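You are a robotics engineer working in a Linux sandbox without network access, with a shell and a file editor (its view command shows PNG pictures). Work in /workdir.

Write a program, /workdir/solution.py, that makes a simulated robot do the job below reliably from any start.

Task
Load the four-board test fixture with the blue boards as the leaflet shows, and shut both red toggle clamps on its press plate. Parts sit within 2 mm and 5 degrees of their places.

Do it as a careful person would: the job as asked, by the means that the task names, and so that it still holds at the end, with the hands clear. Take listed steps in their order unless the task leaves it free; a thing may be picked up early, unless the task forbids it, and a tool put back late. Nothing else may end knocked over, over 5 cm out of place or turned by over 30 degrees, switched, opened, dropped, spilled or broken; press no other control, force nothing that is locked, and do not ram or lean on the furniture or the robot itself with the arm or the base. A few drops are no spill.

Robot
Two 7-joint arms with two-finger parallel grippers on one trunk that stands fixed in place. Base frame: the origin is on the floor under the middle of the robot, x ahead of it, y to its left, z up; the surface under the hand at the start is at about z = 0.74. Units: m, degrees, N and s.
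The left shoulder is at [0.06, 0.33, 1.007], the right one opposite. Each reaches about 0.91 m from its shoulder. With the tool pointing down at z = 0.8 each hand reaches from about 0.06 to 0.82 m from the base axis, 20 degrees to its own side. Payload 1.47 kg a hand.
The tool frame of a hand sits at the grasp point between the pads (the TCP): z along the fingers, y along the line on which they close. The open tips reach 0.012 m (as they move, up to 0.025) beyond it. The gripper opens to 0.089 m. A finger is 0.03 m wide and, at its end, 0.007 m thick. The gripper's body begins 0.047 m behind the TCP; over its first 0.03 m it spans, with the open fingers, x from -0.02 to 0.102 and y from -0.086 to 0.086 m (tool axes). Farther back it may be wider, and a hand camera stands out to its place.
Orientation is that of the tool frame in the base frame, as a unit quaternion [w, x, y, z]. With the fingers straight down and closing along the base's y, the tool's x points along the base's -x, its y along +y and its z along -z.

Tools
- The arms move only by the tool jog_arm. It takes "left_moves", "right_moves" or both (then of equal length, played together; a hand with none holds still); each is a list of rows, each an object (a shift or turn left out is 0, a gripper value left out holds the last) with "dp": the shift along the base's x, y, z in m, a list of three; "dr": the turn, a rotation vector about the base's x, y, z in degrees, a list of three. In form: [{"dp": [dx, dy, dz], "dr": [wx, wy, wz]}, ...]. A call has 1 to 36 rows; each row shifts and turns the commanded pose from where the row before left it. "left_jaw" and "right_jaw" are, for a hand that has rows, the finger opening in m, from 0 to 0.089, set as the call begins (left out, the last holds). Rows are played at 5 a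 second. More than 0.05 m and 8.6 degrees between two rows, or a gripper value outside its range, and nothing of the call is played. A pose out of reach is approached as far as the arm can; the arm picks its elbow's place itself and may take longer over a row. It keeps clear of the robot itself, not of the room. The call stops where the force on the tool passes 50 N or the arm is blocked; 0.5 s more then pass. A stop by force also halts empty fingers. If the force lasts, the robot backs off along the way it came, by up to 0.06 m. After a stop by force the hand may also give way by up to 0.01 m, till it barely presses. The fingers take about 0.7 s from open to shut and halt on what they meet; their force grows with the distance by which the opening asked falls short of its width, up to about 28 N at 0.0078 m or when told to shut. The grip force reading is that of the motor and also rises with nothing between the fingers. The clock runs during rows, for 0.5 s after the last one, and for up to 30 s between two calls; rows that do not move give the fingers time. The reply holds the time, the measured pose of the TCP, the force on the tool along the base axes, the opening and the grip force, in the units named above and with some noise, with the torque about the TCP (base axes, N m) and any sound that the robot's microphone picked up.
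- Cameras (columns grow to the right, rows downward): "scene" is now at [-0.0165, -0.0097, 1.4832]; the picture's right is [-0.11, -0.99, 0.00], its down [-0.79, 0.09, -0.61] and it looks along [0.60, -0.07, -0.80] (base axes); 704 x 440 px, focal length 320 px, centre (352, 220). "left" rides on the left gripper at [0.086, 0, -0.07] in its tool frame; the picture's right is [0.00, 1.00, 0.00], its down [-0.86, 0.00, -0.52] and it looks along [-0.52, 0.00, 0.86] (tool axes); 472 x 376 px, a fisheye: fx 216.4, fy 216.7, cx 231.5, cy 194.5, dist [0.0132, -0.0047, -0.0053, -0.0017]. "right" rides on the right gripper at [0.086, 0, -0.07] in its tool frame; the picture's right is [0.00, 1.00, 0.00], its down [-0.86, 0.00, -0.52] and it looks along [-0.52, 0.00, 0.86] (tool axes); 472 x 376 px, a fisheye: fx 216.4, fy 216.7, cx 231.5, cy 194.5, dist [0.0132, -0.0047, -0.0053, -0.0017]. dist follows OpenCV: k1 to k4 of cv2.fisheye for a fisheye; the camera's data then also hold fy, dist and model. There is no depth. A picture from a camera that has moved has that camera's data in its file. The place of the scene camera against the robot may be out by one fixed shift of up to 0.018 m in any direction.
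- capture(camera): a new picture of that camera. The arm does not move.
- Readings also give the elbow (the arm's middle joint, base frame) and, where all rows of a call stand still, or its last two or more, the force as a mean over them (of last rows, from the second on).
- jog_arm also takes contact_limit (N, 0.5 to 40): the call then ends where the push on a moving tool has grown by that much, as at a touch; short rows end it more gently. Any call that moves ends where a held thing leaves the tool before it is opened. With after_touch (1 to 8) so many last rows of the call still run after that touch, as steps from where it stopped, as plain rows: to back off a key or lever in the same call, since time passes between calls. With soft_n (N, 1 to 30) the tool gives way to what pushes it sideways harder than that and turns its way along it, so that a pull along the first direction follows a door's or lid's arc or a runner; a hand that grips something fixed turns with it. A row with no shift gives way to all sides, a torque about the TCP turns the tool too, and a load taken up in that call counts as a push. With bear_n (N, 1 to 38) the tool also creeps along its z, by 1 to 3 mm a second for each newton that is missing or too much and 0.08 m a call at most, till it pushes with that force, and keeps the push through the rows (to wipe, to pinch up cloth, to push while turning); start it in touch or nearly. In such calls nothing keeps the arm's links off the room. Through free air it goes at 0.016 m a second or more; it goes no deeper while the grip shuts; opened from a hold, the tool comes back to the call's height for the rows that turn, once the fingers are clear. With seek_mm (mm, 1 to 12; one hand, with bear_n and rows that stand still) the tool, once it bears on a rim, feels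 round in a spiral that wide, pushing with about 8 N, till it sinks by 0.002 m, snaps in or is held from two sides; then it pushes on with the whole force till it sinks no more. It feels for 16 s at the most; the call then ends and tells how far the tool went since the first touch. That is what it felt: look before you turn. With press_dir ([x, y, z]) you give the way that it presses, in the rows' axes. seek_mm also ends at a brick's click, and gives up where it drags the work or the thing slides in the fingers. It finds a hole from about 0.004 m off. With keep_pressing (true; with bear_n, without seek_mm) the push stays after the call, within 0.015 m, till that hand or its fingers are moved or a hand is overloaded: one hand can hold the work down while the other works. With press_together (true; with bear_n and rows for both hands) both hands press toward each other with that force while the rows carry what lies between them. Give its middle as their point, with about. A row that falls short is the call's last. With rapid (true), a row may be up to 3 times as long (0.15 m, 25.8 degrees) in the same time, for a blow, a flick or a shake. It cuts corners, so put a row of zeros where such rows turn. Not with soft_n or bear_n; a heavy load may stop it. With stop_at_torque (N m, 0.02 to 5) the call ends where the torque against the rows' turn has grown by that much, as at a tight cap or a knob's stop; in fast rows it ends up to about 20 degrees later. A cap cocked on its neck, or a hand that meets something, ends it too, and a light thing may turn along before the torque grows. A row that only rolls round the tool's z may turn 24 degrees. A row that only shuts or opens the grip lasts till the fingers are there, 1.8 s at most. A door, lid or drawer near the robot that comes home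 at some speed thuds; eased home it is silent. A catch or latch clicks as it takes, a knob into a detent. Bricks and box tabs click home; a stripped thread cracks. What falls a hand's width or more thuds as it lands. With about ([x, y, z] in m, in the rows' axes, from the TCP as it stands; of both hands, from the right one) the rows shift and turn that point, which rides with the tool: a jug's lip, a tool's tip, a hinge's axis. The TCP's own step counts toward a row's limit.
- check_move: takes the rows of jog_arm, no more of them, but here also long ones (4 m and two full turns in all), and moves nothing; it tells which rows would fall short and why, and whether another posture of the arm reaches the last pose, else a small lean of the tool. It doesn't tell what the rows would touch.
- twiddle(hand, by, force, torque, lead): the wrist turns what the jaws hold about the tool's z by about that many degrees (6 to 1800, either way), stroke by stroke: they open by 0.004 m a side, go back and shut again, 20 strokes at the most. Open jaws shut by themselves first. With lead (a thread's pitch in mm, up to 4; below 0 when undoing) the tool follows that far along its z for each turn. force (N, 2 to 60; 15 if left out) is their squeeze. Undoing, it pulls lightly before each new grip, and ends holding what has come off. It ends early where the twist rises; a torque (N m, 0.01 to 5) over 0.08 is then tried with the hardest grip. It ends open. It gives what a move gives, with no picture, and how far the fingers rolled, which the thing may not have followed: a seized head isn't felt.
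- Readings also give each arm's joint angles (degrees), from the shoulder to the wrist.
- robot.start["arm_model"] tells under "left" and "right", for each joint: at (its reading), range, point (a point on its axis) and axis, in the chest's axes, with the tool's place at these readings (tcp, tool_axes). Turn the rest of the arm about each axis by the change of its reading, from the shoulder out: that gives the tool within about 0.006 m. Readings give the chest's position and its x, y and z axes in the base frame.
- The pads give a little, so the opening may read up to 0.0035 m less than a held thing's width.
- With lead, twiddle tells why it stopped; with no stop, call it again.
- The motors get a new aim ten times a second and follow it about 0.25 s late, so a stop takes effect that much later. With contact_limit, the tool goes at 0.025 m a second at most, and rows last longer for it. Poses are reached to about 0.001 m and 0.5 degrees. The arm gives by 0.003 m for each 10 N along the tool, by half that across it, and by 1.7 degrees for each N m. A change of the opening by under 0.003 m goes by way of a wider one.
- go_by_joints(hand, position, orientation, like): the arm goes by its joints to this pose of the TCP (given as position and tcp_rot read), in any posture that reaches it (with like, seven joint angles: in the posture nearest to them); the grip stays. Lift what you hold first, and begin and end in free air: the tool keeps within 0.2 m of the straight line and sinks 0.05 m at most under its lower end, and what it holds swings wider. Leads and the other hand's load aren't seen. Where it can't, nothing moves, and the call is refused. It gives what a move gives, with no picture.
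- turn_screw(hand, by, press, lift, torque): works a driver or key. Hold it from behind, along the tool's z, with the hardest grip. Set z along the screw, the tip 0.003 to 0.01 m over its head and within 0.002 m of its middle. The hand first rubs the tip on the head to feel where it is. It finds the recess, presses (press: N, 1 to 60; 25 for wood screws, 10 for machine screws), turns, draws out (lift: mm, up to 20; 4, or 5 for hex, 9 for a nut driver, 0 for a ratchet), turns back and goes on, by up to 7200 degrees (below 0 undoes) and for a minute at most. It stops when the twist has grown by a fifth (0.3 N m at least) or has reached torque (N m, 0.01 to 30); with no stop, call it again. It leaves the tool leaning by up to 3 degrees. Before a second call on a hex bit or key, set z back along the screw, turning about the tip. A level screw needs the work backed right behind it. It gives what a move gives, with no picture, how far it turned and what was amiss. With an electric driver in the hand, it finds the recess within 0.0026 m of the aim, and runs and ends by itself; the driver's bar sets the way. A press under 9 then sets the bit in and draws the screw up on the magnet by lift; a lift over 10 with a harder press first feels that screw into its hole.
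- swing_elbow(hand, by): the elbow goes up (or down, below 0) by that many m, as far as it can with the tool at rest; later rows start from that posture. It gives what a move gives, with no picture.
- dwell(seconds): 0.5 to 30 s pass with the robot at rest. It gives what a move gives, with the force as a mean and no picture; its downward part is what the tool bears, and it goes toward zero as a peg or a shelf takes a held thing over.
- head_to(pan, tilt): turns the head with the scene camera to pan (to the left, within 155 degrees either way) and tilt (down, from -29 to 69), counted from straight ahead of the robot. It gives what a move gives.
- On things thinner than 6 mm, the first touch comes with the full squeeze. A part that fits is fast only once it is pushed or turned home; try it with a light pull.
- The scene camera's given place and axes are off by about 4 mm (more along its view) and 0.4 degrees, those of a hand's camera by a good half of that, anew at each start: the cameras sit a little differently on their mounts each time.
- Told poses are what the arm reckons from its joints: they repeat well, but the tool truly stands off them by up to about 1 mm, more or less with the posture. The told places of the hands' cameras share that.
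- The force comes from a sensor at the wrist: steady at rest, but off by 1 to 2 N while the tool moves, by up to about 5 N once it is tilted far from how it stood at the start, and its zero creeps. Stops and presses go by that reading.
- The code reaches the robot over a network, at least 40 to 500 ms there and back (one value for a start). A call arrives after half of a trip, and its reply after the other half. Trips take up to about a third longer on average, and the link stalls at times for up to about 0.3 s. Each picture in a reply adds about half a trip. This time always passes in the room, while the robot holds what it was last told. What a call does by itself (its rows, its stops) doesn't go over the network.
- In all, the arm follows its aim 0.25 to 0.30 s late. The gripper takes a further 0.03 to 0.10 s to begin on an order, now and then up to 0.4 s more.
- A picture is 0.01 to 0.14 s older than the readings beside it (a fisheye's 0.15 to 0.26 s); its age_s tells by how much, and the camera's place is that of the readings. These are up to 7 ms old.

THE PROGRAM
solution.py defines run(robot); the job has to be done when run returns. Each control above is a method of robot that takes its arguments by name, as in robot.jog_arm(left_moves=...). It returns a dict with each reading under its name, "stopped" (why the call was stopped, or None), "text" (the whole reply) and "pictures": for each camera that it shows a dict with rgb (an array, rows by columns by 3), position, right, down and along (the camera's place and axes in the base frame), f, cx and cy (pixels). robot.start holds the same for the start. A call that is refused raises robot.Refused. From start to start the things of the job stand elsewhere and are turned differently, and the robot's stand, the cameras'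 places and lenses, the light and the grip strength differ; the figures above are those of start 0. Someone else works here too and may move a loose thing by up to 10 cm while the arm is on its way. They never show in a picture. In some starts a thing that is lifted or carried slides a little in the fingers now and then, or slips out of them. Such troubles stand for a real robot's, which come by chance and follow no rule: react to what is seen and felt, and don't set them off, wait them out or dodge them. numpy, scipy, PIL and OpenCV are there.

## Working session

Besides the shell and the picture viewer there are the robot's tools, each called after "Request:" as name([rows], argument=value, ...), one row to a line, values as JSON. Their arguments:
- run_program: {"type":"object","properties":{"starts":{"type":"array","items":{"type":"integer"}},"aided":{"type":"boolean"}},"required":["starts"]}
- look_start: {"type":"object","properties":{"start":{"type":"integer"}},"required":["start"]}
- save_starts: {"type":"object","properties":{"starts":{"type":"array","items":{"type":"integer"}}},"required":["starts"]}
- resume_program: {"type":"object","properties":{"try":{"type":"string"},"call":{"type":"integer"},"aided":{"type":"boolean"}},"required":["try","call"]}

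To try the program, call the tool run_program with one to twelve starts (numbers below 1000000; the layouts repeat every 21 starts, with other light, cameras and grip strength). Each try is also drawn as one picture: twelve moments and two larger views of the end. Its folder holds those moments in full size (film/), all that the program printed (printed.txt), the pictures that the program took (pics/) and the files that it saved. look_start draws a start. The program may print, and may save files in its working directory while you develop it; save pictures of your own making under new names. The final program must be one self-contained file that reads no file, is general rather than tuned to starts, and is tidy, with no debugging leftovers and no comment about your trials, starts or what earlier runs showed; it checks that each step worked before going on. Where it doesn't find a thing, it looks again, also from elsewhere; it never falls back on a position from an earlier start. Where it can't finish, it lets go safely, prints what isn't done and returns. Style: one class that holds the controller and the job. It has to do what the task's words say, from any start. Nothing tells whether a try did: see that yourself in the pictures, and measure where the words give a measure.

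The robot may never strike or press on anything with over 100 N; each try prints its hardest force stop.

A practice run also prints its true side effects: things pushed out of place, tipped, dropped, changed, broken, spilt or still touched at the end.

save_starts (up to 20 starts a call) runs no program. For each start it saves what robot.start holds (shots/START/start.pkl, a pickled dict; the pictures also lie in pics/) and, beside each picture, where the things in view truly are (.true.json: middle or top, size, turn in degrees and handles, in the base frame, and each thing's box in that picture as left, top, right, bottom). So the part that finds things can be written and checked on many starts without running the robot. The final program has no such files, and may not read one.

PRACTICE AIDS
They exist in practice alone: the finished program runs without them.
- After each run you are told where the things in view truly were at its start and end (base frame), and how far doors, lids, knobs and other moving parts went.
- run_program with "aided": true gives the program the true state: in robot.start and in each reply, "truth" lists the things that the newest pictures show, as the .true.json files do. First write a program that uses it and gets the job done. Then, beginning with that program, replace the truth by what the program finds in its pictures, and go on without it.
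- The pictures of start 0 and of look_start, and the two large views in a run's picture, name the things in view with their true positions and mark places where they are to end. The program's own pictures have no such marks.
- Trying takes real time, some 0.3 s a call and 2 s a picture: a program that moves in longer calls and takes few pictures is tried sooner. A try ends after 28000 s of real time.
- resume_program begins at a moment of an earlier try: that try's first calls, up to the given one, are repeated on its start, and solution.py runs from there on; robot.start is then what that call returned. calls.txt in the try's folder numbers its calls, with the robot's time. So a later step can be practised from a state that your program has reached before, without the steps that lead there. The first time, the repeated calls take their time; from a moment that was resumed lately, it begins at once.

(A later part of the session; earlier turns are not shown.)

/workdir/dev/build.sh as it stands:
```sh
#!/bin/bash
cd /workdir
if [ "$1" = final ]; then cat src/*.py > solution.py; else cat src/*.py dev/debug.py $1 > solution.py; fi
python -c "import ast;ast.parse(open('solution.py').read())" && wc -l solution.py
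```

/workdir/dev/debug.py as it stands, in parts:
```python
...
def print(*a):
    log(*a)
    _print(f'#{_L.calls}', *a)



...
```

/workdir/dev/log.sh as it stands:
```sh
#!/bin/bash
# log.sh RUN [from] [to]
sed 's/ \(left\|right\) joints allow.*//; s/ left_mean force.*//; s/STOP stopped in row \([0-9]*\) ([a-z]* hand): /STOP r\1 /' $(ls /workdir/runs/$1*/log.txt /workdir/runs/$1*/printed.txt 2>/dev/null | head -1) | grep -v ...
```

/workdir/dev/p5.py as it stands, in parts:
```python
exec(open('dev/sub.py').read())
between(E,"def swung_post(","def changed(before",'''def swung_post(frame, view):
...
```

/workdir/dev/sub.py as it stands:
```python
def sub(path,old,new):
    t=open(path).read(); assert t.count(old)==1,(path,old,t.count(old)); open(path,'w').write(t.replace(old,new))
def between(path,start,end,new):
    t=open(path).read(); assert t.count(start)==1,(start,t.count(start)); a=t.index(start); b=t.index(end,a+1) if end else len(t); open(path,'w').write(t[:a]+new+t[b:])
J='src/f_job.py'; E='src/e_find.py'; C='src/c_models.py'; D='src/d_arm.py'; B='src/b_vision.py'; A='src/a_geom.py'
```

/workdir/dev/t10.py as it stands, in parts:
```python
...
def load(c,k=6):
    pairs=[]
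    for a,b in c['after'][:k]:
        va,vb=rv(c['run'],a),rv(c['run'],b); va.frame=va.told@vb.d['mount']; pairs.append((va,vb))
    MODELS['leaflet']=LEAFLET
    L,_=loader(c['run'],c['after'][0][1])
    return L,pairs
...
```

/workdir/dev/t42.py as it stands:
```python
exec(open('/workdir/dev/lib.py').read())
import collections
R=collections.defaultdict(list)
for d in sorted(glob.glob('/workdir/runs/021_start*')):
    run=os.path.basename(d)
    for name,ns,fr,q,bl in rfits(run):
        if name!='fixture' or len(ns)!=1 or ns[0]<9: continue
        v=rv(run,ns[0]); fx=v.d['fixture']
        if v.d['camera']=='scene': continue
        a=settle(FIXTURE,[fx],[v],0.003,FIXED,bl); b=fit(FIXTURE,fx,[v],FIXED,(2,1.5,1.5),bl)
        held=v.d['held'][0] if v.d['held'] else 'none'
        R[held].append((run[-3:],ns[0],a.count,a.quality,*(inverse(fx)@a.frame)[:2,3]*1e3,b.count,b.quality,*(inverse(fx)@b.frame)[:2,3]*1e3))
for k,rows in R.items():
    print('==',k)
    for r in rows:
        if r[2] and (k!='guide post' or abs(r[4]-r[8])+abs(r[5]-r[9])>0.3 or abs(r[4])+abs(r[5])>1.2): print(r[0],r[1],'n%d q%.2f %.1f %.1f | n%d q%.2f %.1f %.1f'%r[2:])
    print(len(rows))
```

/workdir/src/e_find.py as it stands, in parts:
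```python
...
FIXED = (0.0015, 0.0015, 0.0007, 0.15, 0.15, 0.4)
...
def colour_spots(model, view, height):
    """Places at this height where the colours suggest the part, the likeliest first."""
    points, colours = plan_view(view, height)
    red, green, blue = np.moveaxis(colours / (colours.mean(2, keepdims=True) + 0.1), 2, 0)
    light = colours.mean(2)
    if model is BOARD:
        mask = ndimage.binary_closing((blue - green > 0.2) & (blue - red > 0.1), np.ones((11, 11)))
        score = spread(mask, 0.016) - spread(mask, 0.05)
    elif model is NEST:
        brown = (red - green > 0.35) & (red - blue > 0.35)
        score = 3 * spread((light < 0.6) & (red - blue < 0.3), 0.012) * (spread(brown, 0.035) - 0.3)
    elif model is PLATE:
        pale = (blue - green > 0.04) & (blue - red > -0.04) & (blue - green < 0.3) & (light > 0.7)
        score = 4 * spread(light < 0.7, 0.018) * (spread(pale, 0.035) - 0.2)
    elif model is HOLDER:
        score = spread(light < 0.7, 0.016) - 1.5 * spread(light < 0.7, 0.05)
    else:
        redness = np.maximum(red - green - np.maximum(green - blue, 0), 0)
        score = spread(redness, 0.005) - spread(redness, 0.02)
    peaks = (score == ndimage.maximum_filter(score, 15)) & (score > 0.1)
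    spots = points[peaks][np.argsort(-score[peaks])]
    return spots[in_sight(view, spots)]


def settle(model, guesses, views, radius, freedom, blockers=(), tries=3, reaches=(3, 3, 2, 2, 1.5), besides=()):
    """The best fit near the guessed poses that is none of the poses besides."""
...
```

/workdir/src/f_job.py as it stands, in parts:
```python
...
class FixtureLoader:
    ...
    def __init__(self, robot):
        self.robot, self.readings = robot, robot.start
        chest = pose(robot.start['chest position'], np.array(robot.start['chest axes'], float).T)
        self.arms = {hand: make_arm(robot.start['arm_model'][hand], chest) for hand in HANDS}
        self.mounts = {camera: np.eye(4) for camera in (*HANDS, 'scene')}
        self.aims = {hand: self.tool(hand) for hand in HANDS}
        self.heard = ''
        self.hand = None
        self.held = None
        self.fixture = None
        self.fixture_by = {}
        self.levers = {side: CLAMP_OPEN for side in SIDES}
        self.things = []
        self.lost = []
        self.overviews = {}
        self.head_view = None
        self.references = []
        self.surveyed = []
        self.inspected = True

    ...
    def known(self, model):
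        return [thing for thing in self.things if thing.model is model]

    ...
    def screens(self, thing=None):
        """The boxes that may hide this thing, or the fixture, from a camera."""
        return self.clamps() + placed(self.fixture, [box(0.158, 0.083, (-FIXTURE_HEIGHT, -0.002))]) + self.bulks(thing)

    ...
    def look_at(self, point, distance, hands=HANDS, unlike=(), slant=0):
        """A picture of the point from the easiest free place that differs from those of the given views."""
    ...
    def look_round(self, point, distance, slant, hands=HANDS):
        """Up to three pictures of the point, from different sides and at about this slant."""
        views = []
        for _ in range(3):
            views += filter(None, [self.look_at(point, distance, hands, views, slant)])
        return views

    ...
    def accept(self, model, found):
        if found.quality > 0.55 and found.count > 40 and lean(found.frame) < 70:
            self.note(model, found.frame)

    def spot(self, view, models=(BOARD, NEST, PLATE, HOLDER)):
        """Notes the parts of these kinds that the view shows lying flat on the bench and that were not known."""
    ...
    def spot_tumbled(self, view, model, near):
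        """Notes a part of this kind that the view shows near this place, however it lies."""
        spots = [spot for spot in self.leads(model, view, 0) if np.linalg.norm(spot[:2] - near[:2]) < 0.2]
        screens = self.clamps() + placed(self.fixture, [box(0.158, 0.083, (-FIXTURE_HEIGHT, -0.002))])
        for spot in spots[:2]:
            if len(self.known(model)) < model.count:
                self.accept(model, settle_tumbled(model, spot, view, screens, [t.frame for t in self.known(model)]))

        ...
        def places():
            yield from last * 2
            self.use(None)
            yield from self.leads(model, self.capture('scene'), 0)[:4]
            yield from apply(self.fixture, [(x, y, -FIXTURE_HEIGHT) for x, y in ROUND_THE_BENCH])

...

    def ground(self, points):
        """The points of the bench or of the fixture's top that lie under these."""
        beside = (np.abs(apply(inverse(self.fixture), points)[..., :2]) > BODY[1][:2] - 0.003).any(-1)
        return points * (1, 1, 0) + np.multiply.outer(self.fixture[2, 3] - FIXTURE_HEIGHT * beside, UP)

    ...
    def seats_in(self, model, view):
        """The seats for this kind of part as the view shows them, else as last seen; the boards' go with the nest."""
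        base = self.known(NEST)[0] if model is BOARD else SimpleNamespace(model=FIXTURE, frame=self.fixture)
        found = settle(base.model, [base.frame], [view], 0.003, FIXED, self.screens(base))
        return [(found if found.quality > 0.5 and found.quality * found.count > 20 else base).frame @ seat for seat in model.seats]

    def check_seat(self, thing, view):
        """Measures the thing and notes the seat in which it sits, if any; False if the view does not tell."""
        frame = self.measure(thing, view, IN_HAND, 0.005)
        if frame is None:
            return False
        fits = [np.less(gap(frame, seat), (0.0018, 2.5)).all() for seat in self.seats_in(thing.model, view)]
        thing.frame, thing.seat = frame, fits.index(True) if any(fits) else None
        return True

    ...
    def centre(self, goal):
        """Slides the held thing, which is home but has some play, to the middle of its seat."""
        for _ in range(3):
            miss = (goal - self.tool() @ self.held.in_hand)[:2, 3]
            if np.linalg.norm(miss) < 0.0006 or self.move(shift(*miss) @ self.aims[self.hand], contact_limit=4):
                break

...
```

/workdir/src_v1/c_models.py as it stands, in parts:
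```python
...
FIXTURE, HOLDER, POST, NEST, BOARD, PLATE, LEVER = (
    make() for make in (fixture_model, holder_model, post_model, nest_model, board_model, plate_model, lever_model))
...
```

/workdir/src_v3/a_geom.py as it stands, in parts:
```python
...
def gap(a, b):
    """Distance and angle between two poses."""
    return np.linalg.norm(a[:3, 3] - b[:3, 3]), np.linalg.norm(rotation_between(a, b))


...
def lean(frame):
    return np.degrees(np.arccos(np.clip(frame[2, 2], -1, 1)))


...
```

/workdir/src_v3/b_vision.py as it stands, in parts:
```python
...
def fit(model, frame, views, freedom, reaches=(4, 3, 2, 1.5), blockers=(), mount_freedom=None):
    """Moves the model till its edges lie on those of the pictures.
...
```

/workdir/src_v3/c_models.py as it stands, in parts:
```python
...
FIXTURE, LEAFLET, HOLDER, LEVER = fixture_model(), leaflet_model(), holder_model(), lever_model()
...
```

```bash
cd /workdir && python - <<'E'
import pickle,numpy as np
o=pickle.load(open('/tmp/t44_0.pkl','rb'))+pickle.load(open('/tmp/t44_1.pkl','rb'))
r=[x for x in o if x[0]=='post holder']
print([(round(x[1]*1e3),round(float(x[2]),2),x[3],x[4][4:],x[5]) for x in sorted([x for x in r if x[1]>0.022],key=lambda x:-x[2]*min(x[3],30))[:12]])
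print(sum(x[2]>.85 and x[3]>22 for x in r if x[1]<0.022),sum(x[1]<0.022 for x in r))
E
W=160 dev/log.sh 021_start115 20 100 | grep -v 'picture' | head -120
```

```text
[(108, 0.97, 32, 'start49', 4), (328, 0.97, 31, 'start19', 2), (88, 0.94, 31, 'start107', 4), (342, 0.92, 34, 'start106', 2), (626, 0.9, 37, 'start112', 3), (334, 0.87, 33, 'start116', 2), (352, 0.87, 33, 'start117', 2), (331, 0.86, 32, 'start104', 2), (361, 0.86, 31, 'start105', 2), (333, 0.85, 35, 'start57', 2), (348, 0.85, 34, 'start108', 2), (360, 0.85, 33, 'start111', 2)]
81 99
 #21 t61.7 jog r r36 {'right_jaw': 0.089} -> [ 732.3 -172.4 899.6] w88.8 F[0.0, 0.3, 0.0]
 #22 t63.7 jog r r6 {'right_jaw': 0.089} -> [ 734.5 -181.8 899. ] w88.8 F[0.1, 0.5, 0.1]
 #24 t69.3 jog r r22 {'right_jaw': 0.089} -> [ 724.2 -137.2 904.9] w88.8 F[0.1, 0.4, 0.0]
 fit post holder v[8, 9, 10] q0.89 n156 [ 757.2 -200. 740.1] yaw 90.10 lean 0.05 moved [2.4 1.5 0.3] [ 0. -0. -0.5]
 fit guide post v[8, 9, 10] q0.68 n146 [ 757.1 -224.9 744.1] yaw 90.10 lean 0.05 moved [0. 0.2 0. ] [-0. -0. -0.]
 fit guide post v[8, 9, 10] q0.58 n125 [ 756.8 -174.8 744.1] yaw 90.10 lean 0.05 moved [0.2 0.4 0. ] [ 0. 0. -0.]
== install guide post (call 25)
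== pick guide post (call 25)
 #26 t73.4 jog r r8 {'right_jaw': 0.026} -> [ 742.7 -165.1 878. ] w25.5 F[-0.3, 0.5, 0.1]
 #27 t74.8 swi r r0 {'hand': 'right', 'by': 0.15} -> [ 742.5 -163.4 877.7] w25.5 F[-0.2, 0.9, 0.5] right hand out of reach, approached as far as the arm can=row
 #28 t76.3 jog r r4 {'right_jaw': 0.026} -> [ 753. -178.3 865.1] w25.5 F[0.0, 0.6, 0.2]
 #29 t77.5 swi r r0 {'hand': 'right', 'by': 0.15} -> [ 753.2 -178.5 864.4] w25.5 F[0.3, 0.5, 0.0] right hand out of reach, approached as far as the arm can=row 
 #30 t78.8 jog r r3 {'right_jaw': 0.026} -> [ 755.3 -181.5 861.4] w25.5 F[0.2, 0.7, -0.1]
 #31 t80.0 swi r r0 {'hand': 'right', 'by': 0.15} -> [ 754.9 -182. 860.7] w25.5 F[0.3, 0.7, -0.1] right hand out of reach, approached as far as the arm can=row 
 #32 t83.2 jog r r12 {'contact_limit': 6} -> [ 755.3 -180.8 816.4] w25.5 F[0.1, 0.7, -0.1]
 #33 t84.6 jog r r2 {'right_jaw': 0} -> [ 755.3 -180.9 816.4] w10.0 F[0.4, 0.4, -0.2]
 #34 t87.5 jog r r11 {'contact_limit': 20} -> [ 755. -181.3 861.1] w10.0 F[-0.1, 0.8, -0.4]
== place guide post (call 34)
 #35 t95.6 jog r r36 {} -> [701.2 132.3 887.5] w10.0 F[0.0, 0.9, -0.4]
 #36 t98.6 jog r r11 {} -> [689.4 201.4 884.9] w10.0 F[0.0, 0.9, -0.5]
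 fit fixture v[11] q1.00 n30 [637.4 100. 781.9] yaw -89.81 lean 0.01 moved [-0.6 0.1 -0.1] [ 0. -0. 0.1]
 #38 t100.8 jog r r5 {'contact_limit': 8} -> [688. 200.3 875. ] w10.0 F[0.4, 0.8, -0.5]
 fit fixture v[12] q0.97 n30 [637.5 100. 781.9] yaw -89.82 lean 0.01 moved [-0.6 0.2 -0.1] [ 0. -0. 0.]
 #40 t102.2 jog r r2 {'contact_limit': 8} -> [688.1 200.3 875.4] w10.0 F[0.1, 0.8, -0.5]
 #41 t108.1 jog r r34 {'contact_limit': 8} -> [687.7 200.6 852.8] w10.0 F[-0.7, 0.2, -0.1] STOP r26 the force on the tool changed by as much as was asked; the c
== held_by_bush (call 42)
 #43 t109.6 jog r r2 {} -> [687.8 200.7 856.2] w10.0 F[0.1, 0.7, -0.4]
 #44 t111.6 jog r r6 {'contact_limit': 4} -> [691.9 200.1 856.3] w10.0 F[0.3, 0.8, -0.4]
 #45 t112.9 jog r r3 {} -> [687.4 201.2 856.3] w10.0 F[0.0, 0.6, -0.5]
 #46 t114.3 jog r r3 {} -> [687.6 200.4 875. ] w10.0 F[-0.2, 0.8, -0.6]
 #47 t117.2 jog r r11 {'contact_limit': 6} -> [680.1 152.3 866.9] w10.0 F[0.5, 0.6, -0.6]
 fit guide post v[14] q0.87 n27 [683.3 158.5 794.7] yaw -104.83 lean 1.53 moved [ 0. 0.1 -0. ] [-0. 0.4 0. ]
 #49 t121.0 jog r r12 {'contact_limit': 8} -> [688.3 200.5 875.4] w10.0 F[0.0, 0.5, -0.5]
 fit fixture v[15] q1.00 n30 [637.4 100. 781.9] yaw -89.81 lean 0.01 moved [-0.6 0.1 -0.1] [ 0. -0. 0.1]
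 #51 t122.5 jog r r2 {'contact_limit': 8} -> [688. 200.7 875. ] w10.0 F[0.1, 0.4, -0.3]
 #52 t128.4 jog r r34 {'contact_limit': 8} -> [688.3 200.8 851.7] w10.0 F[-0.3, -0.3, -0.5] STOP r26 the force on the tool changed by as much as was asked; the 
== held_by_bush (call 53)
 #54 t129.8 jog r r2 {} -> [688.2 200.7 855.7] w10.0 F[0.1, 0.9, -0.6]
 #55 t131.6 jog r r5 {'contact_limit': 4} -> [692.1 199.8 855.5] w10.0 F[0.0, 0.6, -0.1]
 #56 t133.0 jog r r3 {} -> [687.7 200.6 856. ] w10.0 F[0.1, 0.6, -0.4]
 #57 t134.6 jog r r4 {} -> [687.5 200.7 876.2] w10.0 F[0.3, 0.7, -0.5]
 #58 t137.6 jog r r11 {'contact_limit': 6} -> [680.2 152.6 867.5] w10.0 F[0.3, 0.8, -0.4]
 fit guide post v[17] q0.95 n38 [681.1 158.6 795.2] yaw -104.75 lean 1.47 moved [-0.4 0.6 -0. ] [-0. -0.5 0. ]
 #60 t141.1 jog r r11 {'contact_limit': 8} -> [686.4 199.8 875.9] w10.0 F[0.1, 0.6, -0.5]
 fit fixture v[18] q1.00 n29 [637.5 99.9 782. ] yaw -89.80 lean 0.01 moved [-0.5 0.2 -0. ] [0. 0. 0.1]
 #62 t142.7 jog r r2 {'contact_limit': 8} -> [686.4 199.7 876. ] w10.0 F[-0.1, 0.6, -0.6]
 #63 t150.2 jog r r34 {'contact_limit': 8} -> [686.5 199.8 836.1] w10.0 F[0.1, 0.7, -0.1]
== release (call 64)
 #65 t151.8 jog r r2 {'right_jaw': 0.026} -> [686.5 199.8 836.2] w25.5 F[0.4, 0.7, -0.1]
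 #66 t153.6 jog r r5 {} -> [686.6 199.3 881.1] w25.5 F[0.2, 0.6, 0.2]
 fit guide post v[20] q0.85 n60 [688.7 206.2 764.5] yaw -89.86 lean 0.01 moved [-0.7 -0.4 -0. ] [ 0. 0. -0.]
== install guide post (call 67)
== pick guide post (call 67)
 #68 t159.6 jog r r21 {'right_jaw': 0.026} -> [ 756.6 -224.2 858.3] w25.5 F[0.0, 0.3, 0.3]
 #69 t162.7 jog r r12 {'contact_limit': 6} -> [ 756.8 -224.1 814. ] w25.5 F[-0.1, 0.6, 0.3]
 #70 t164.3 jog r r2 {'right_jaw': 0} -> [ 756.6 -224.1 813.8] w10.0 F[0.0, 0.2, 0.5]
 #71 t167.2 jog r r11 {'contact_limit': 20} -> [ 756.8 -224. 858.7] w10.0 F[-0.2, 0.4, -0.1]
== place guide post (call 71)
 #72 t175.5 jog r r36 {} -> [688.9 -6. 882.1] w10.0 F[-0.2, 0.5, -0.3]
 #73 t176.6 jog r r2 {} -> [688.8 -6.1 881.9] w10.0 F[-0.2, 0.4, -0.4]
 fit fixture v[21] q0.97 n344 [637. 99.4 781.5] yaw -89.92 lean 0.05 moved [ 0. -0.3 -0.5] [ 0. -0. -0.1]
 #75 t178.8 jog r r5 {'contact_limit': 8} -> [688. -6. 872.6] w10.0 F[-0.2, 0.7, 0.0]
 fit fixture v[22] q0.98 n346 [637.2 99.4 781.6] yaw -89.93 lean 0.08 moved [ 0. -0.2 -0.4] [ 0. -0.1 -0.1]
 #77 t180.3 jog r r2 {'contact_limit': 8} -> [688. -6.1 872.6] w10.0 F[0.0, 0.3, -0.1]
 #78 t187.9 jog r r34 {'contact_limit': 8} -> [688.4 -6.1 833.9] w10.0 F[0.1, 2.9, 2.2]
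== release (call 79)
 #80 t189.5 jog r r2 {'right_jaw': 0.026} -> [688.2 -6.4 832.8] w25.5 F[0.0, 0.5, 0.3]
 #81 t191.3 jog r r5 {} -> [688.6 -6.5 878.1] w25.5 F[0.2, 0.4, 0.2]
 fit guide post v[24] q0.97 n71 [688.8 -6.6 764.7] yaw -89.86 lean 0.01 moved [ 0.1 -0.8 0.2] [ 0. -0. -0.]
== install probe nest (call 82)
== pick probe nest (call 82)
 #83 t195.3 jog r r13 {'right_jaw': 0.089} -> [ 456.3 -235.4 1014.9] w88.4 F[0.0, 0.2, 0.3]
 #84 t196.4 swi r r0 {'hand': 'right', 'by': 0.15} -> [ 456.4 -235.3 1014.9] w88.4 F[0.3, 0.4, 0.2] right hand out of reach, approached as far as the arm can=ro
 #85 t197.5 jog r r1 {'right_jaw': 0.089} -> [ 433.1 -259.2 1025.4] w88.4 F[0.0, 0.5, 0.5]
 #86 t198.8 swi r r0 {'hand': 'right', 'by': 0.15} -> [ 433.1 -259. 1025.2] w88.4 F[0.3, 0.5, 0.3] right hand out of reach, approached as far as the arm can=row
 #87 t199.8 jog r r1 {'right_jaw': 0.089} -> [ 409. -281.2 1033.9] w88.4 F[0.1, 0.3, 0.8]
 #88 t201.1 swi r r0 {'hand': 'right', 'by': 0.15} -> [ 409.1 -280.8 1033.7] w88.4 F[0.4, 0.2, 0.0] right hand out of reach, approached as far as the arm can=ro
 #89 t202.1 jog r r1 {'right_jaw': 0.089} -> [ 386. -304.2 1042.9] w88.4 F[-0.1, 0.5, 0.1]
 #90 t203.2 swi r r0 {'hand': 'right', 'by': 0.15} -> [ 386.2 -304. 1042.9] w88.4 F[0.0, 0.2, 0.2] right hand out of reach, approached as far as the arm can=row
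 #91 t204.1 jog r r1 {'right_jaw': 0.089} -> [ 363.7 -328.1 1051.3] w88.4 F[0.0, 0.0, 0.7]
 #92 t205.2 swi r r0 {'hand': 'right', 'by': 0.15} -> [ 364. -327.8 1051.2] w88.4 F[0.1, 0.1, 0.3] right hand out of reach, approached as far as the arm can=row
 #93 t206.2 jog r r1 {'right_jaw': 0.089} -> [ 339.3 -349.8 1059.9] w88.4 F[-0.1, -0.1, -0.2]
 #94 t207.4 swi r r0 {'hand': 'right', 'by': 0.15} -> [ 339.6 -349.5 1060. ] w88.4 F[0.0, -0.2, 0.4] right hand out of reach, approached as far as the arm can=r
 #95 t208.6 jog r r2 {'right_jaw': 0.089} -> [ 339.8 -350.6 1060.2] w88.4 F[0.0, 0.3, 0.1]
 #96 t212.8 jog l r17 {'left_jaw': 0.022} -> [676.5 494.7 820. ] w21.5 F[-0.1, 0.6, 0.4]
 fit probe nest v[25] q0.94 n317 [679.2 497.5 739.3] yaw -51.29 lean 0.16 moved [-0. 1.5 -1.7] [-0.2 -0.3 0. ]
 #98 t216.5 jog l r12 {'contact_limit': 6} -> [678.8 497.7 775.1] w21.1 F[-0.3, 0.3, 0.0]
 #99 t217.8 jog l r2 {'left_jaw': 0} -> [678.8 497.7 775.3] w11.8 F[-0.8, 0.2, 0.1]
 #100 t220.8 jog l r11 {'contact_limit': 20} -> [679. 498. 819.6] w11.8 F[-0.1, 1.1, -3.1]
== place probe nest (call 100)
```

```bash
cd /workdir && cp -r src src_v4 && python - <<'E'
exec(open('dev/sub.py').read())
sub(J,"""        if found.quality > 0.55 and found.count > 40 and lean(found.frame) < 70:""",
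"""        if found.quality > (0.8 if model is HOLDER else 0.55) and found.count > 40 and lean(found.frame) < 70:""")
between(J,"""        views = []
        for place in places() if""","""    def ground(""","""        for count, place in enumerate(places() if len(self.known(model)) < model.count else ()):
            view = self.look_at(place, 0.26, unlike=self.searched)
            if view:
                self.searched.append(view)
                self.spot(view)
                if model is not HOLDER and (last or count > 3):
                    self.spot_tumbled(view, model, place)
            if len(self.known(model)) == model.count:
                break

""")
sub(J,"""        self.head_view = None
""","""        self.head_view = None
        self.searched = []
""")
sub(J,"""        found = settle(base.model, [base.frame], [view], 0.003, FIXED, self.screens(base))
        return [(found if found.quality > 0.5 and found.quality * found.count > 20 else base).frame @ seat for seat in model.seats]
""","""        found = fit(base.model, base.frame, [view], FIXED, (2, 2, 1.5, 1.5), self.screens(base))
        shown = found.quality > 0.5 and found.quality * found.count > 20
        return [(found if shown else base).frame @ seat for seat in model.seats]
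""")
sub(J,"""        fits = [np.less(gap(frame, seat), (0.0018, 2.5)).all() for seat in self.seats_in(thing.model, view)]
""","""        misses = [(*(frame - seat)[:3, 3], gap(frame, seat)[1]) for seat in self.seats_in(thing.model, view)]
        fits = [np.hypot(x, y) < 0.0017 and abs(z) < 0.0022 and angle < 2.5 for x, y, z, angle in misses]
""")
sub(J,"""        if model is PLATE:
            self.centre(goal)""","""        if model is NEST or model is PLATE:
            self.centre(goal)""")
E
sed -i 's/(2,1.5,1.5)/(2,2,1.5,1.5)/' dev/t42.py && python dev/t42.py | awk '/==/{print} /\|/{if ($9>1.0||$9<-1.0||$10>1.0||$10<-1.0) print}'
grep -h 'fit board\|fit probe nest\|fit press' runs/021_start119/log.txt | tail -22 | cut -c7-130
```

```text
== guide post
109 16 n331 q0.99 -0.6 -0.8 | n331 q0.99 -0.6 -0.8
111 11 n165 q0.99 0.7 0.7 | n165 q0.99 0.7 0.7
111 12 n172 q1.00 0.7 0.8 | n172 q1.00 0.7 0.8
111 16 n320 q0.99 0.7 -0.6 | n319 q0.99 0.6 -0.7
117 11 n49 q1.00 0.3 1.2 | n48 q1.00 0.3 0.8
117 12 n46 q0.98 0.5 1.3 | n46 q0.98 0.4 0.9
117 15 n51 q1.00 0.7 1.2 | n51 q1.00 0.6 0.9
119 18 n339 q0.97 1.0 -0.4 | n339 q0.97 1.0 -0.4
119 19 n323 q0.97 1.2 -0.5 | n323 q0.97 1.1 -0.5
== probe nest
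108 35 n39 q0.81 -0.7 -2.5 | n37 q0.80 -0.1 0.4
109 21 n43 q0.90 -0.6 -2.0 | n27 q0.59 -0.5 0.1
110 27 n46 q0.92 -0.1 -0.0 | n47 q0.94 -0.1 0.0
111 23 n297 q0.96 -0.2 -0.0 | n297 q0.96 -0.2 -0.0
111 24 n42 q1.00 -0.1 0.3 | n42 q1.00 -0.1 0.3
112 196 n266 q0.95 0.0 -0.1 | n266 q0.95 0.0 -0.1
112 197 n41 q0.93 -1.3 0.1 | n42 q0.95 0.2 0.1
113 35 n302 q1.00 0.3 0.5 | n302 q1.00 0.3 0.5
113 36 n41 q0.98 1.2 0.4 | n42 q1.00 0.1 0.4
114 31 n52 q1.00 -0.4 -0.4 | n50 q0.96 -0.0 -0.4
115 26 n267 q0.97 -0.1 -0.4 | n267 q0.97 -0.1 -0.4
115 27 n47 q0.90 0.2 0.0 | n48 q0.92 0.2 0.0
116 20 n248 q0.98 1.7 -0.7 | n249 q0.98 1.7 -0.7
116 21 n43 q0.83 -0.2 -0.3 | n43 q0.83 -0.2 -0.3
117 24 n42 q0.88 -0.7 -2.1 | n33 q0.70 0.0 -0.1
118 22 n271 q0.96 0.1 -0.2 | n271 q0.96 0.1 -0.2
118 23 n44 q1.00 0.1 0.2 | n44 q1.00 0.1 0.2
119 24 n41 q0.82 -0.8 -4.0 | n38 q0.79 -0.1 -0.2
== none
108 37 n70 q0.53 -0.2 -3.4 | n108 q0.82 -0.3 0.1
108 38 n139 q0.99 -0.1 -0.1 | n139 q0.99 -0.1 -0.1
108 59 n136 q0.94 -0.5 -0.0 | n136 q0.94 -0.5 -0.0
108 65 n18 q1.00 -0.1 -0.2 | n18 q1.00 -0.1 -0.2
109 23 n65 q0.58 -0.6 -3.2 | n92 q0.75 -0.2 0.2
109 24 n119 q0.84 -0.3 0.1 | n119 q0.84 -0.2 0.1
109 47 n145 q0.99 -0.4 0.5 | n145 q0.99 -0.4 0.5
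110 29 n92 q0.75 -0.7 0.1 | n94 q0.75 -0.6 0.1
110 50 n127 q0.99 -0.3 0.3 | n127 q0.99 -0.3 0.3
110 55 n24 q1.00 0.2 0.2 | n24 q1.00 0.2 0.2
111 26 n122 q0.92 0.5 -0.0 | n108 q0.91 0.4 -0.1
111 47 n160 q0.99 -0.3 0.2 | n159 q0.99 -0.3 0.2
111 52 n14 q1.00 0.1 0.1 | n14 q1.00 0.1 0.0
112 199 n115 q0.94 -0.7 0.3 | n115 q0.94 -0.6 0.2
112 221 n129 q0.89 0.5 -0.0 | n129 q0.89 0.5 -0.1
113 38 n112 q0.96 0.5 0.7 | n132 q0.97 0.5 0.7
113 59 n130 q0.96 -0.3 0.2 | n130 q0.96 -0.3 0.2
113 64 n16 q1.00 -0.6 0.4 | n16 q1.00 -0.6 0.4
114 33 n76 q0.67 -0.6 -0.4 | n95 q0.72 -0.5 -0.4
114 54 n130 q0.94 -0.4 -0.2 | n130 q0.94 -0.4 -0.2
115 29 n126 q0.88 0.3 -0.1 | n126 q0.88 0.3 -0.1
115 50 n155 q0.97 0.2 -0.2 | n157 q0.97 0.2 -0.2
116 23 n108 q0.86 0.0 -0.3 | n108 q0.86 0.0 -0.3
116 46 n125 q0.98 -0.4 0.1 | n125 q0.98 -0.4 0.1
117 26 n68 q0.52 0.0 -2.7 | n105 q0.80 -0.3 0.3
117 27 n131 q0.98 -0.7 0.0 | n144 q0.99 -0.8 0.0
117 48 n137 q0.99 -0.6 0.1 | n137 q0.99 -0.6 0.1
118 25 n125 q0.95 0.2 0.2 | n126 q0.95 0.1 0.2
118 43 n121 q0.98 -0.8 0.0 | n138 q0.97 -0.7 0.1
118 51 n130 q0.91 0.7 0.3 | n131 q0.92 0.6 0.3
118 54 n136 q0.94 0.4 0.3 | n135 q0.93 0.4 0.3
118 59 n14 q1.00 -0.5 -0.2 | n14 q1.00 -0.5 -0.1
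119 26 n93 q0.76 -0.4 -0.3 | n93 q0.76 -0.4 -0.3
119 45 n143 q0.93 0.6 0.1 | n143 q0.93 0.6 0.1
119 51 n153 q0.96 0.1 0.1 | n153 q0.96 0.1 0.1
== press plate
108 62 n37 q0.74 -1.2 -2.0 | n52 q0.87 -0.7 -0.4
109 49 n24 q0.41 -0.2 -0.5 | n24 q0.41 -0.2 -0.3
110 52 n61 q0.90 0.7 -0.3 | n61 q0.90 0.5 -0.1
111 49 n54 q0.95 -0.7 0.0 | n54 q0.95 -0.7 0.0
113 61 n46 q0.77 -0.7 0.3 | n43 q0.77 -0.5 0.4
114 58 n28 q0.55 -1.0 -0.7 | n29 q0.54 -0.9 -0.1
115 52 n13 q0.30 1.8 -2.3 | n13 q0.29 -0.2 -0.5
116 48 n8 q0.20 3.2 -2.6 | n11 q0.27 -0.2 -0.3
117 50 n55 q0.95 -0.0 0.2 | n53 q0.95 0.0 0.3
118 56 n11 q0.23 -1.6 -2.9 | n26 q0.44 -0.7 0.1
119 53 n12 q0.30 1.7 -2.7 | n12 q0.29 -0.5 -0.8
fit board v[46] q0.90 n133 [569.1 127.1 745.3] yaw -92.57 lean 14.67 moved [-0.4 -0.4  1. ] [-2.9  0.1  0.2]
fit board v[47] q0.81 n69 [722.1  -1.5 813.6] yaw -91.44 lean 5.84 moved [-0.  -1.5  0. ] [-0.   0.8 -1.3]
fit probe nest v[47] q0.83 n95 [687.9  51.4 781.3] yaw -89.86 lean 0.36 moved [-0.6  0.   0. ] [0.  0.  0.1]
fit board v[48] q0.86 n72 [718.7  -0.7 802.8] yaw -90.47 lean 1.96 moved [-0.1 -1.2 -0.8] [-1.3  0.1 -0. ]
fit probe nest v[48] q0.79 n81 [687.9  51.2 781.2] yaw -89.90 lean 0.35 moved [-0.4  0.1 -0.1] [0. 0. 0.]
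fit board v[49] q0.86 n73 [720.2  -0.3 793.9] yaw -90.60 lean 1.66 moved [-0.2  0.2  0.6] [ 0.1  0.  -0.1]
fit board v[50] q0.91 n166 [719.1  -0.6 793.3] yaw -89.84 lean 0.66 moved [ 0.3 -1.1 -0.6] [-1.2  0.5  0.8]
fit probe nest v[50] q0.96 n94 [687.6  51.  781.4] yaw -89.94 lean 0.36 moved [-0.2 -0.2  0.1] [ 0. -0. -0.]
fit probe nest v[51] q0.98 n167 [687.9  50.9 781.3] yaw -89.96 lean 0.30 moved [-0.1  0.  -0.1] [-0.   0.2 -0. ]
fit board v[51] q0.92 n179 [656.7  -0.9 793.2] yaw -89.92 lean 0.36 moved [-0.3  0.   0.3] [ 0.2  0.2 -0. ]
fit probe nest v[51] q0.98 n167 [687.9  50.9 781.3] yaw -89.96 lean 0.30 moved [-0. -0. -0.] [ 0. -0.  0.]
fit board v[51] q0.95 n184 [656.7 103.  792.5] yaw -89.76 lean 0.31 moved [-0.2  0.1  0.1] [ 0.1 -0.1 -0.1]
fit probe nest v[51] q0.98 n167 [687.9  50.9 781.3] yaw -89.96 lean 0.30 moved [-0. -0. -0.] [ 0. -0.  0.]
fit board v[51] q0.97 n189 [718.5 103.5 792.5] yaw -89.93 lean 0.47 moved [-0.2  0.1 -0.1] [-0.1 -0.2  0. ]
fit probe nest v[51] q0.98 n167 [687.9  50.9 781.3] yaw -89.96 lean 0.30 moved [-0. -0. -0.] [ 0. -0.  0.]
fit board v[51] q0.96 n187 [719.2  -0.3 793. ] yaw -89.75 lean 0.59 moved [-0.3  0.1 -0.3] [ 0.2 -0.4  0.1]
fit probe nest v[51] q0.98 n167 [687.9  50.9 781.3] yaw -89.96 lean 0.30 moved [-0. -0. -0.] [ 0. -0.  0.]
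fit press plate v[52] q0.86 n197 [ 558.8 -271.4  739.6] yaw -28.68 lean 0.20 moved [-2.1 -0.6 -0.9] [ 0.2 -0.2  0.2]
fit press plate v[53] q0.55 n83 [578.1  50.1 821. ] yaw -89.81 lean 0.07 moved [-0.3  0.  -0.8] [-0.1  0.  -0. ]
fit press plate v[54] q0.65 n102 [688.   49.6 821.3] yaw -89.58 lean 0.29 moved [ 0.1 -0.7 -0.2] [0.2 0.1 0.2]
fit press plate v[55] q0.54 n79 [689.   49.9 786.6] yaw -89.62 lean 0.12 moved [ 0.1  0.3 -0.3] [0.1 0.  0. ]
fit press plate v[56] q0.70 n152 [689.2  49.8 786.3] yaw -89.74 lean 0.33 moved [-0.   0.5 -0.3] [ 0.2 -0.2 -0.1]
```

```bash
cd /workdir && grep '^  #\(8[1-9]\|9[0-6]\|2[4-9]\|3[0-2]\) t' runs/021_start115/log.txt | sed 's/ right joints allow.*//; s/ right hand out.*//; s/  */ /g' | cut -c1-150; grep -c ' swi ' runs/021_*/log.txt; grep -h 'right hand out of' runs/021_start115/log.txt | head -1 | cut -c100-500
```

```text
 #24 t69.3 jog r r22 {'right_jaw': 0.089} -> [ 724.2 -137.2 904.9] w88.8 F[0.1, 0.4, 0.0] j[ 7 54 21 48 -17 80 6]
 #26 t73.4 jog r r8 {'right_jaw': 0.026} -> [ 742.7 -165.1 878. ] w25.5 F[-0.3, 0.5, 0.1] j[-19 52 41 73 -9 53 -41]
 #27 t74.8 swi r r0 {'hand': 'right', 'by': 0.15} -> [ 742.5 -163.4 877.7] w25.5 F[-0.2, 0.9, 0.5] j[ -7 46 22 73 10 53 -51]
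 #28 t76.3 jog r r4 {'right_jaw': 0.026} -> [ 753. -178.3 865.1] w25.5 F[0.0, 0.6, 0.2] j[-19 51 34 76 16 47 -79]
 #29 t77.5 swi r r0 {'hand': 'right', 'by': 0.15} -> [ 753.2 -178.5 864.4] w25.5 F[0.3, 0.5, 0.0] j[-14 49 26 76 24 49 -83]
 #30 t78.8 jog r r3 {'right_jaw': 0.026} -> [ 755.3 -181.5 861.4] w25.5 F[0.2, 0.7, -0.1] j[-17 51 29 76 25 48 -91]
 #31 t80.0 swi r r0 {'hand': 'right', 'by': 0.15} -> [ 754.9 -182. 860.7] w25.5 F[0.3, 0.7, -0.1] j[-10 49 18 75 35 51 -96]
 #32 t83.2 jog r r12 {'contact_limit': 6} -> [ 755.3 -180.8 816.4] w25.5 F[0.1, 0.7, -0.1] j[-10 53 19 76 36 47 -98]
 #81 t191.3 jog r r5 {} -> [688.6 -6.5 878.1] w25.5 F[0.2, 0.4, 0.2] j[ 37 51 -16 59 10 66 23]
 #83 t195.3 jog r r13 {'right_jaw': 0.089} -> [ 456.3 -235.4 1014.9] w88.4 F[0.0, 0.2, 0.3] j[ 40 -17 -24 125 -8 68 20]
 #84 t196.4 swi r r0 {'hand': 'right', 'by': 0.15} -> [ 456.4 -235.3 1014.9] w88.4 F[0.3, 0.4, 0.2] j[ 40 -17 -24 125 -8 68 20]
 #85 t197.5 jog r r1 {'right_jaw': 0.089} -> [ 433.1 -259.2 1025.4] w88.4 F[0.0, 0.5, 0.5] j[ 38 -23 -23 128 -10 72 20]
 #86 t198.8 swi r r0 {'hand': 'right', 'by': 0.15} -> [ 433.1 -259. 1025.2] w88.4 F[0.3, 0.5, 0.3] j[ 38 -22 -23 128 -10 72 20]
 #87 t199.8 jog r r1 {'right_jaw': 0.089} -> [ 409. -281.2 1033.9] w88.4 F[0.1, 0.3, 0.8] j[ 38 -29 -24 131 -12 75 20]
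 #88 t201.1 swi r r0 {'hand': 'right', 'by': 0.15} -> [ 409.1 -280.8 1033.7] w88.4 F[0.4, 0.2, 0.0] j[ 24 -26 -13 131 -7 74 14]
 #89 t202.1 jog r r1 {'right_jaw': 0.089} -> [ 386. -304.2 1042.9] w88.4 F[-0.1, 0.5, 0.1] j[ 23 -32 -14 133 -8 77 12]
 #90 t203.2 swi r r0 {'hand': 'right', 'by': 0.15} -> [ 386.2 -304. 1042.9] w88.4 F[0.0, 0.2, 0.2] j[ 23 -32 -14 133 -8 77 12]
 #91 t204.1 jog r r1 {'right_jaw': 0.089} -> [ 363.7 -328.1 1051.3] w88.4 F[0.0, 0.0, 0.7] j[ 21 -36 -15 134 -9 81 10]
 #92 t205.2 swi r r0 {'hand': 'right', 'by': 0.15} -> [ 364. -327.8 1051.2] w88.4 F[0.1, 0.1, 0.3] j[ 21 -36 -15 134 -9 81 10]
 #93 t206.2 jog r r1 {'right_jaw': 0.089} -> [ 339.3 -349.8 1059.9] w88.4 F[-0.1, -0.1, -0.2] j[ 19 -42 -16 136 -11 85 8]
 #94 t207.4 swi r r0 {'hand': 'right', 'by': 0.15} -> [ 339.6 -349.5 1060. ] w88.4 F[0.0, -0.2, 0.4] j[ 4 -40 -6 136 -4 84 0]
 #95 t208.6 jog r r2 {'right_jaw': 0.089} -> [ 339.8 -350.6 1060.2] w88.4 F[0.0, 0.3, 0.1] j[ 4 -39 -6 135 -4 84 0]
 #96 t212.8 jog l r17 {'left_jaw': 0.022} -> [676.5 494.7 820. ] w21.5 F[-0.1, 0.6, 0.4] j[-11 42 -5 82 4 57 21]
runs/021_start108/log.txt:0
runs/021_start109/log.txt:0
runs/021_start110/log.txt:0
runs/021_start111/log.txt:0
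runs/021_start112/log.txt:0
runs/021_start113/log.txt:1
runs/021_start114/log.txt:0
runs/021_start115/log.txt:15
runs/021_start116/log.txt:1
runs/021_start117/log.txt:0
runs/021_start118/log.txt:0
runs/021_start119/log.txt:3
] j[ -7  46  22  73  10  53 -51] right hand out of reach, approached as far as the arm can=row 1
```

```bash
cd /workdir && dev/build.sh
```

```text
1979 solution.py
```

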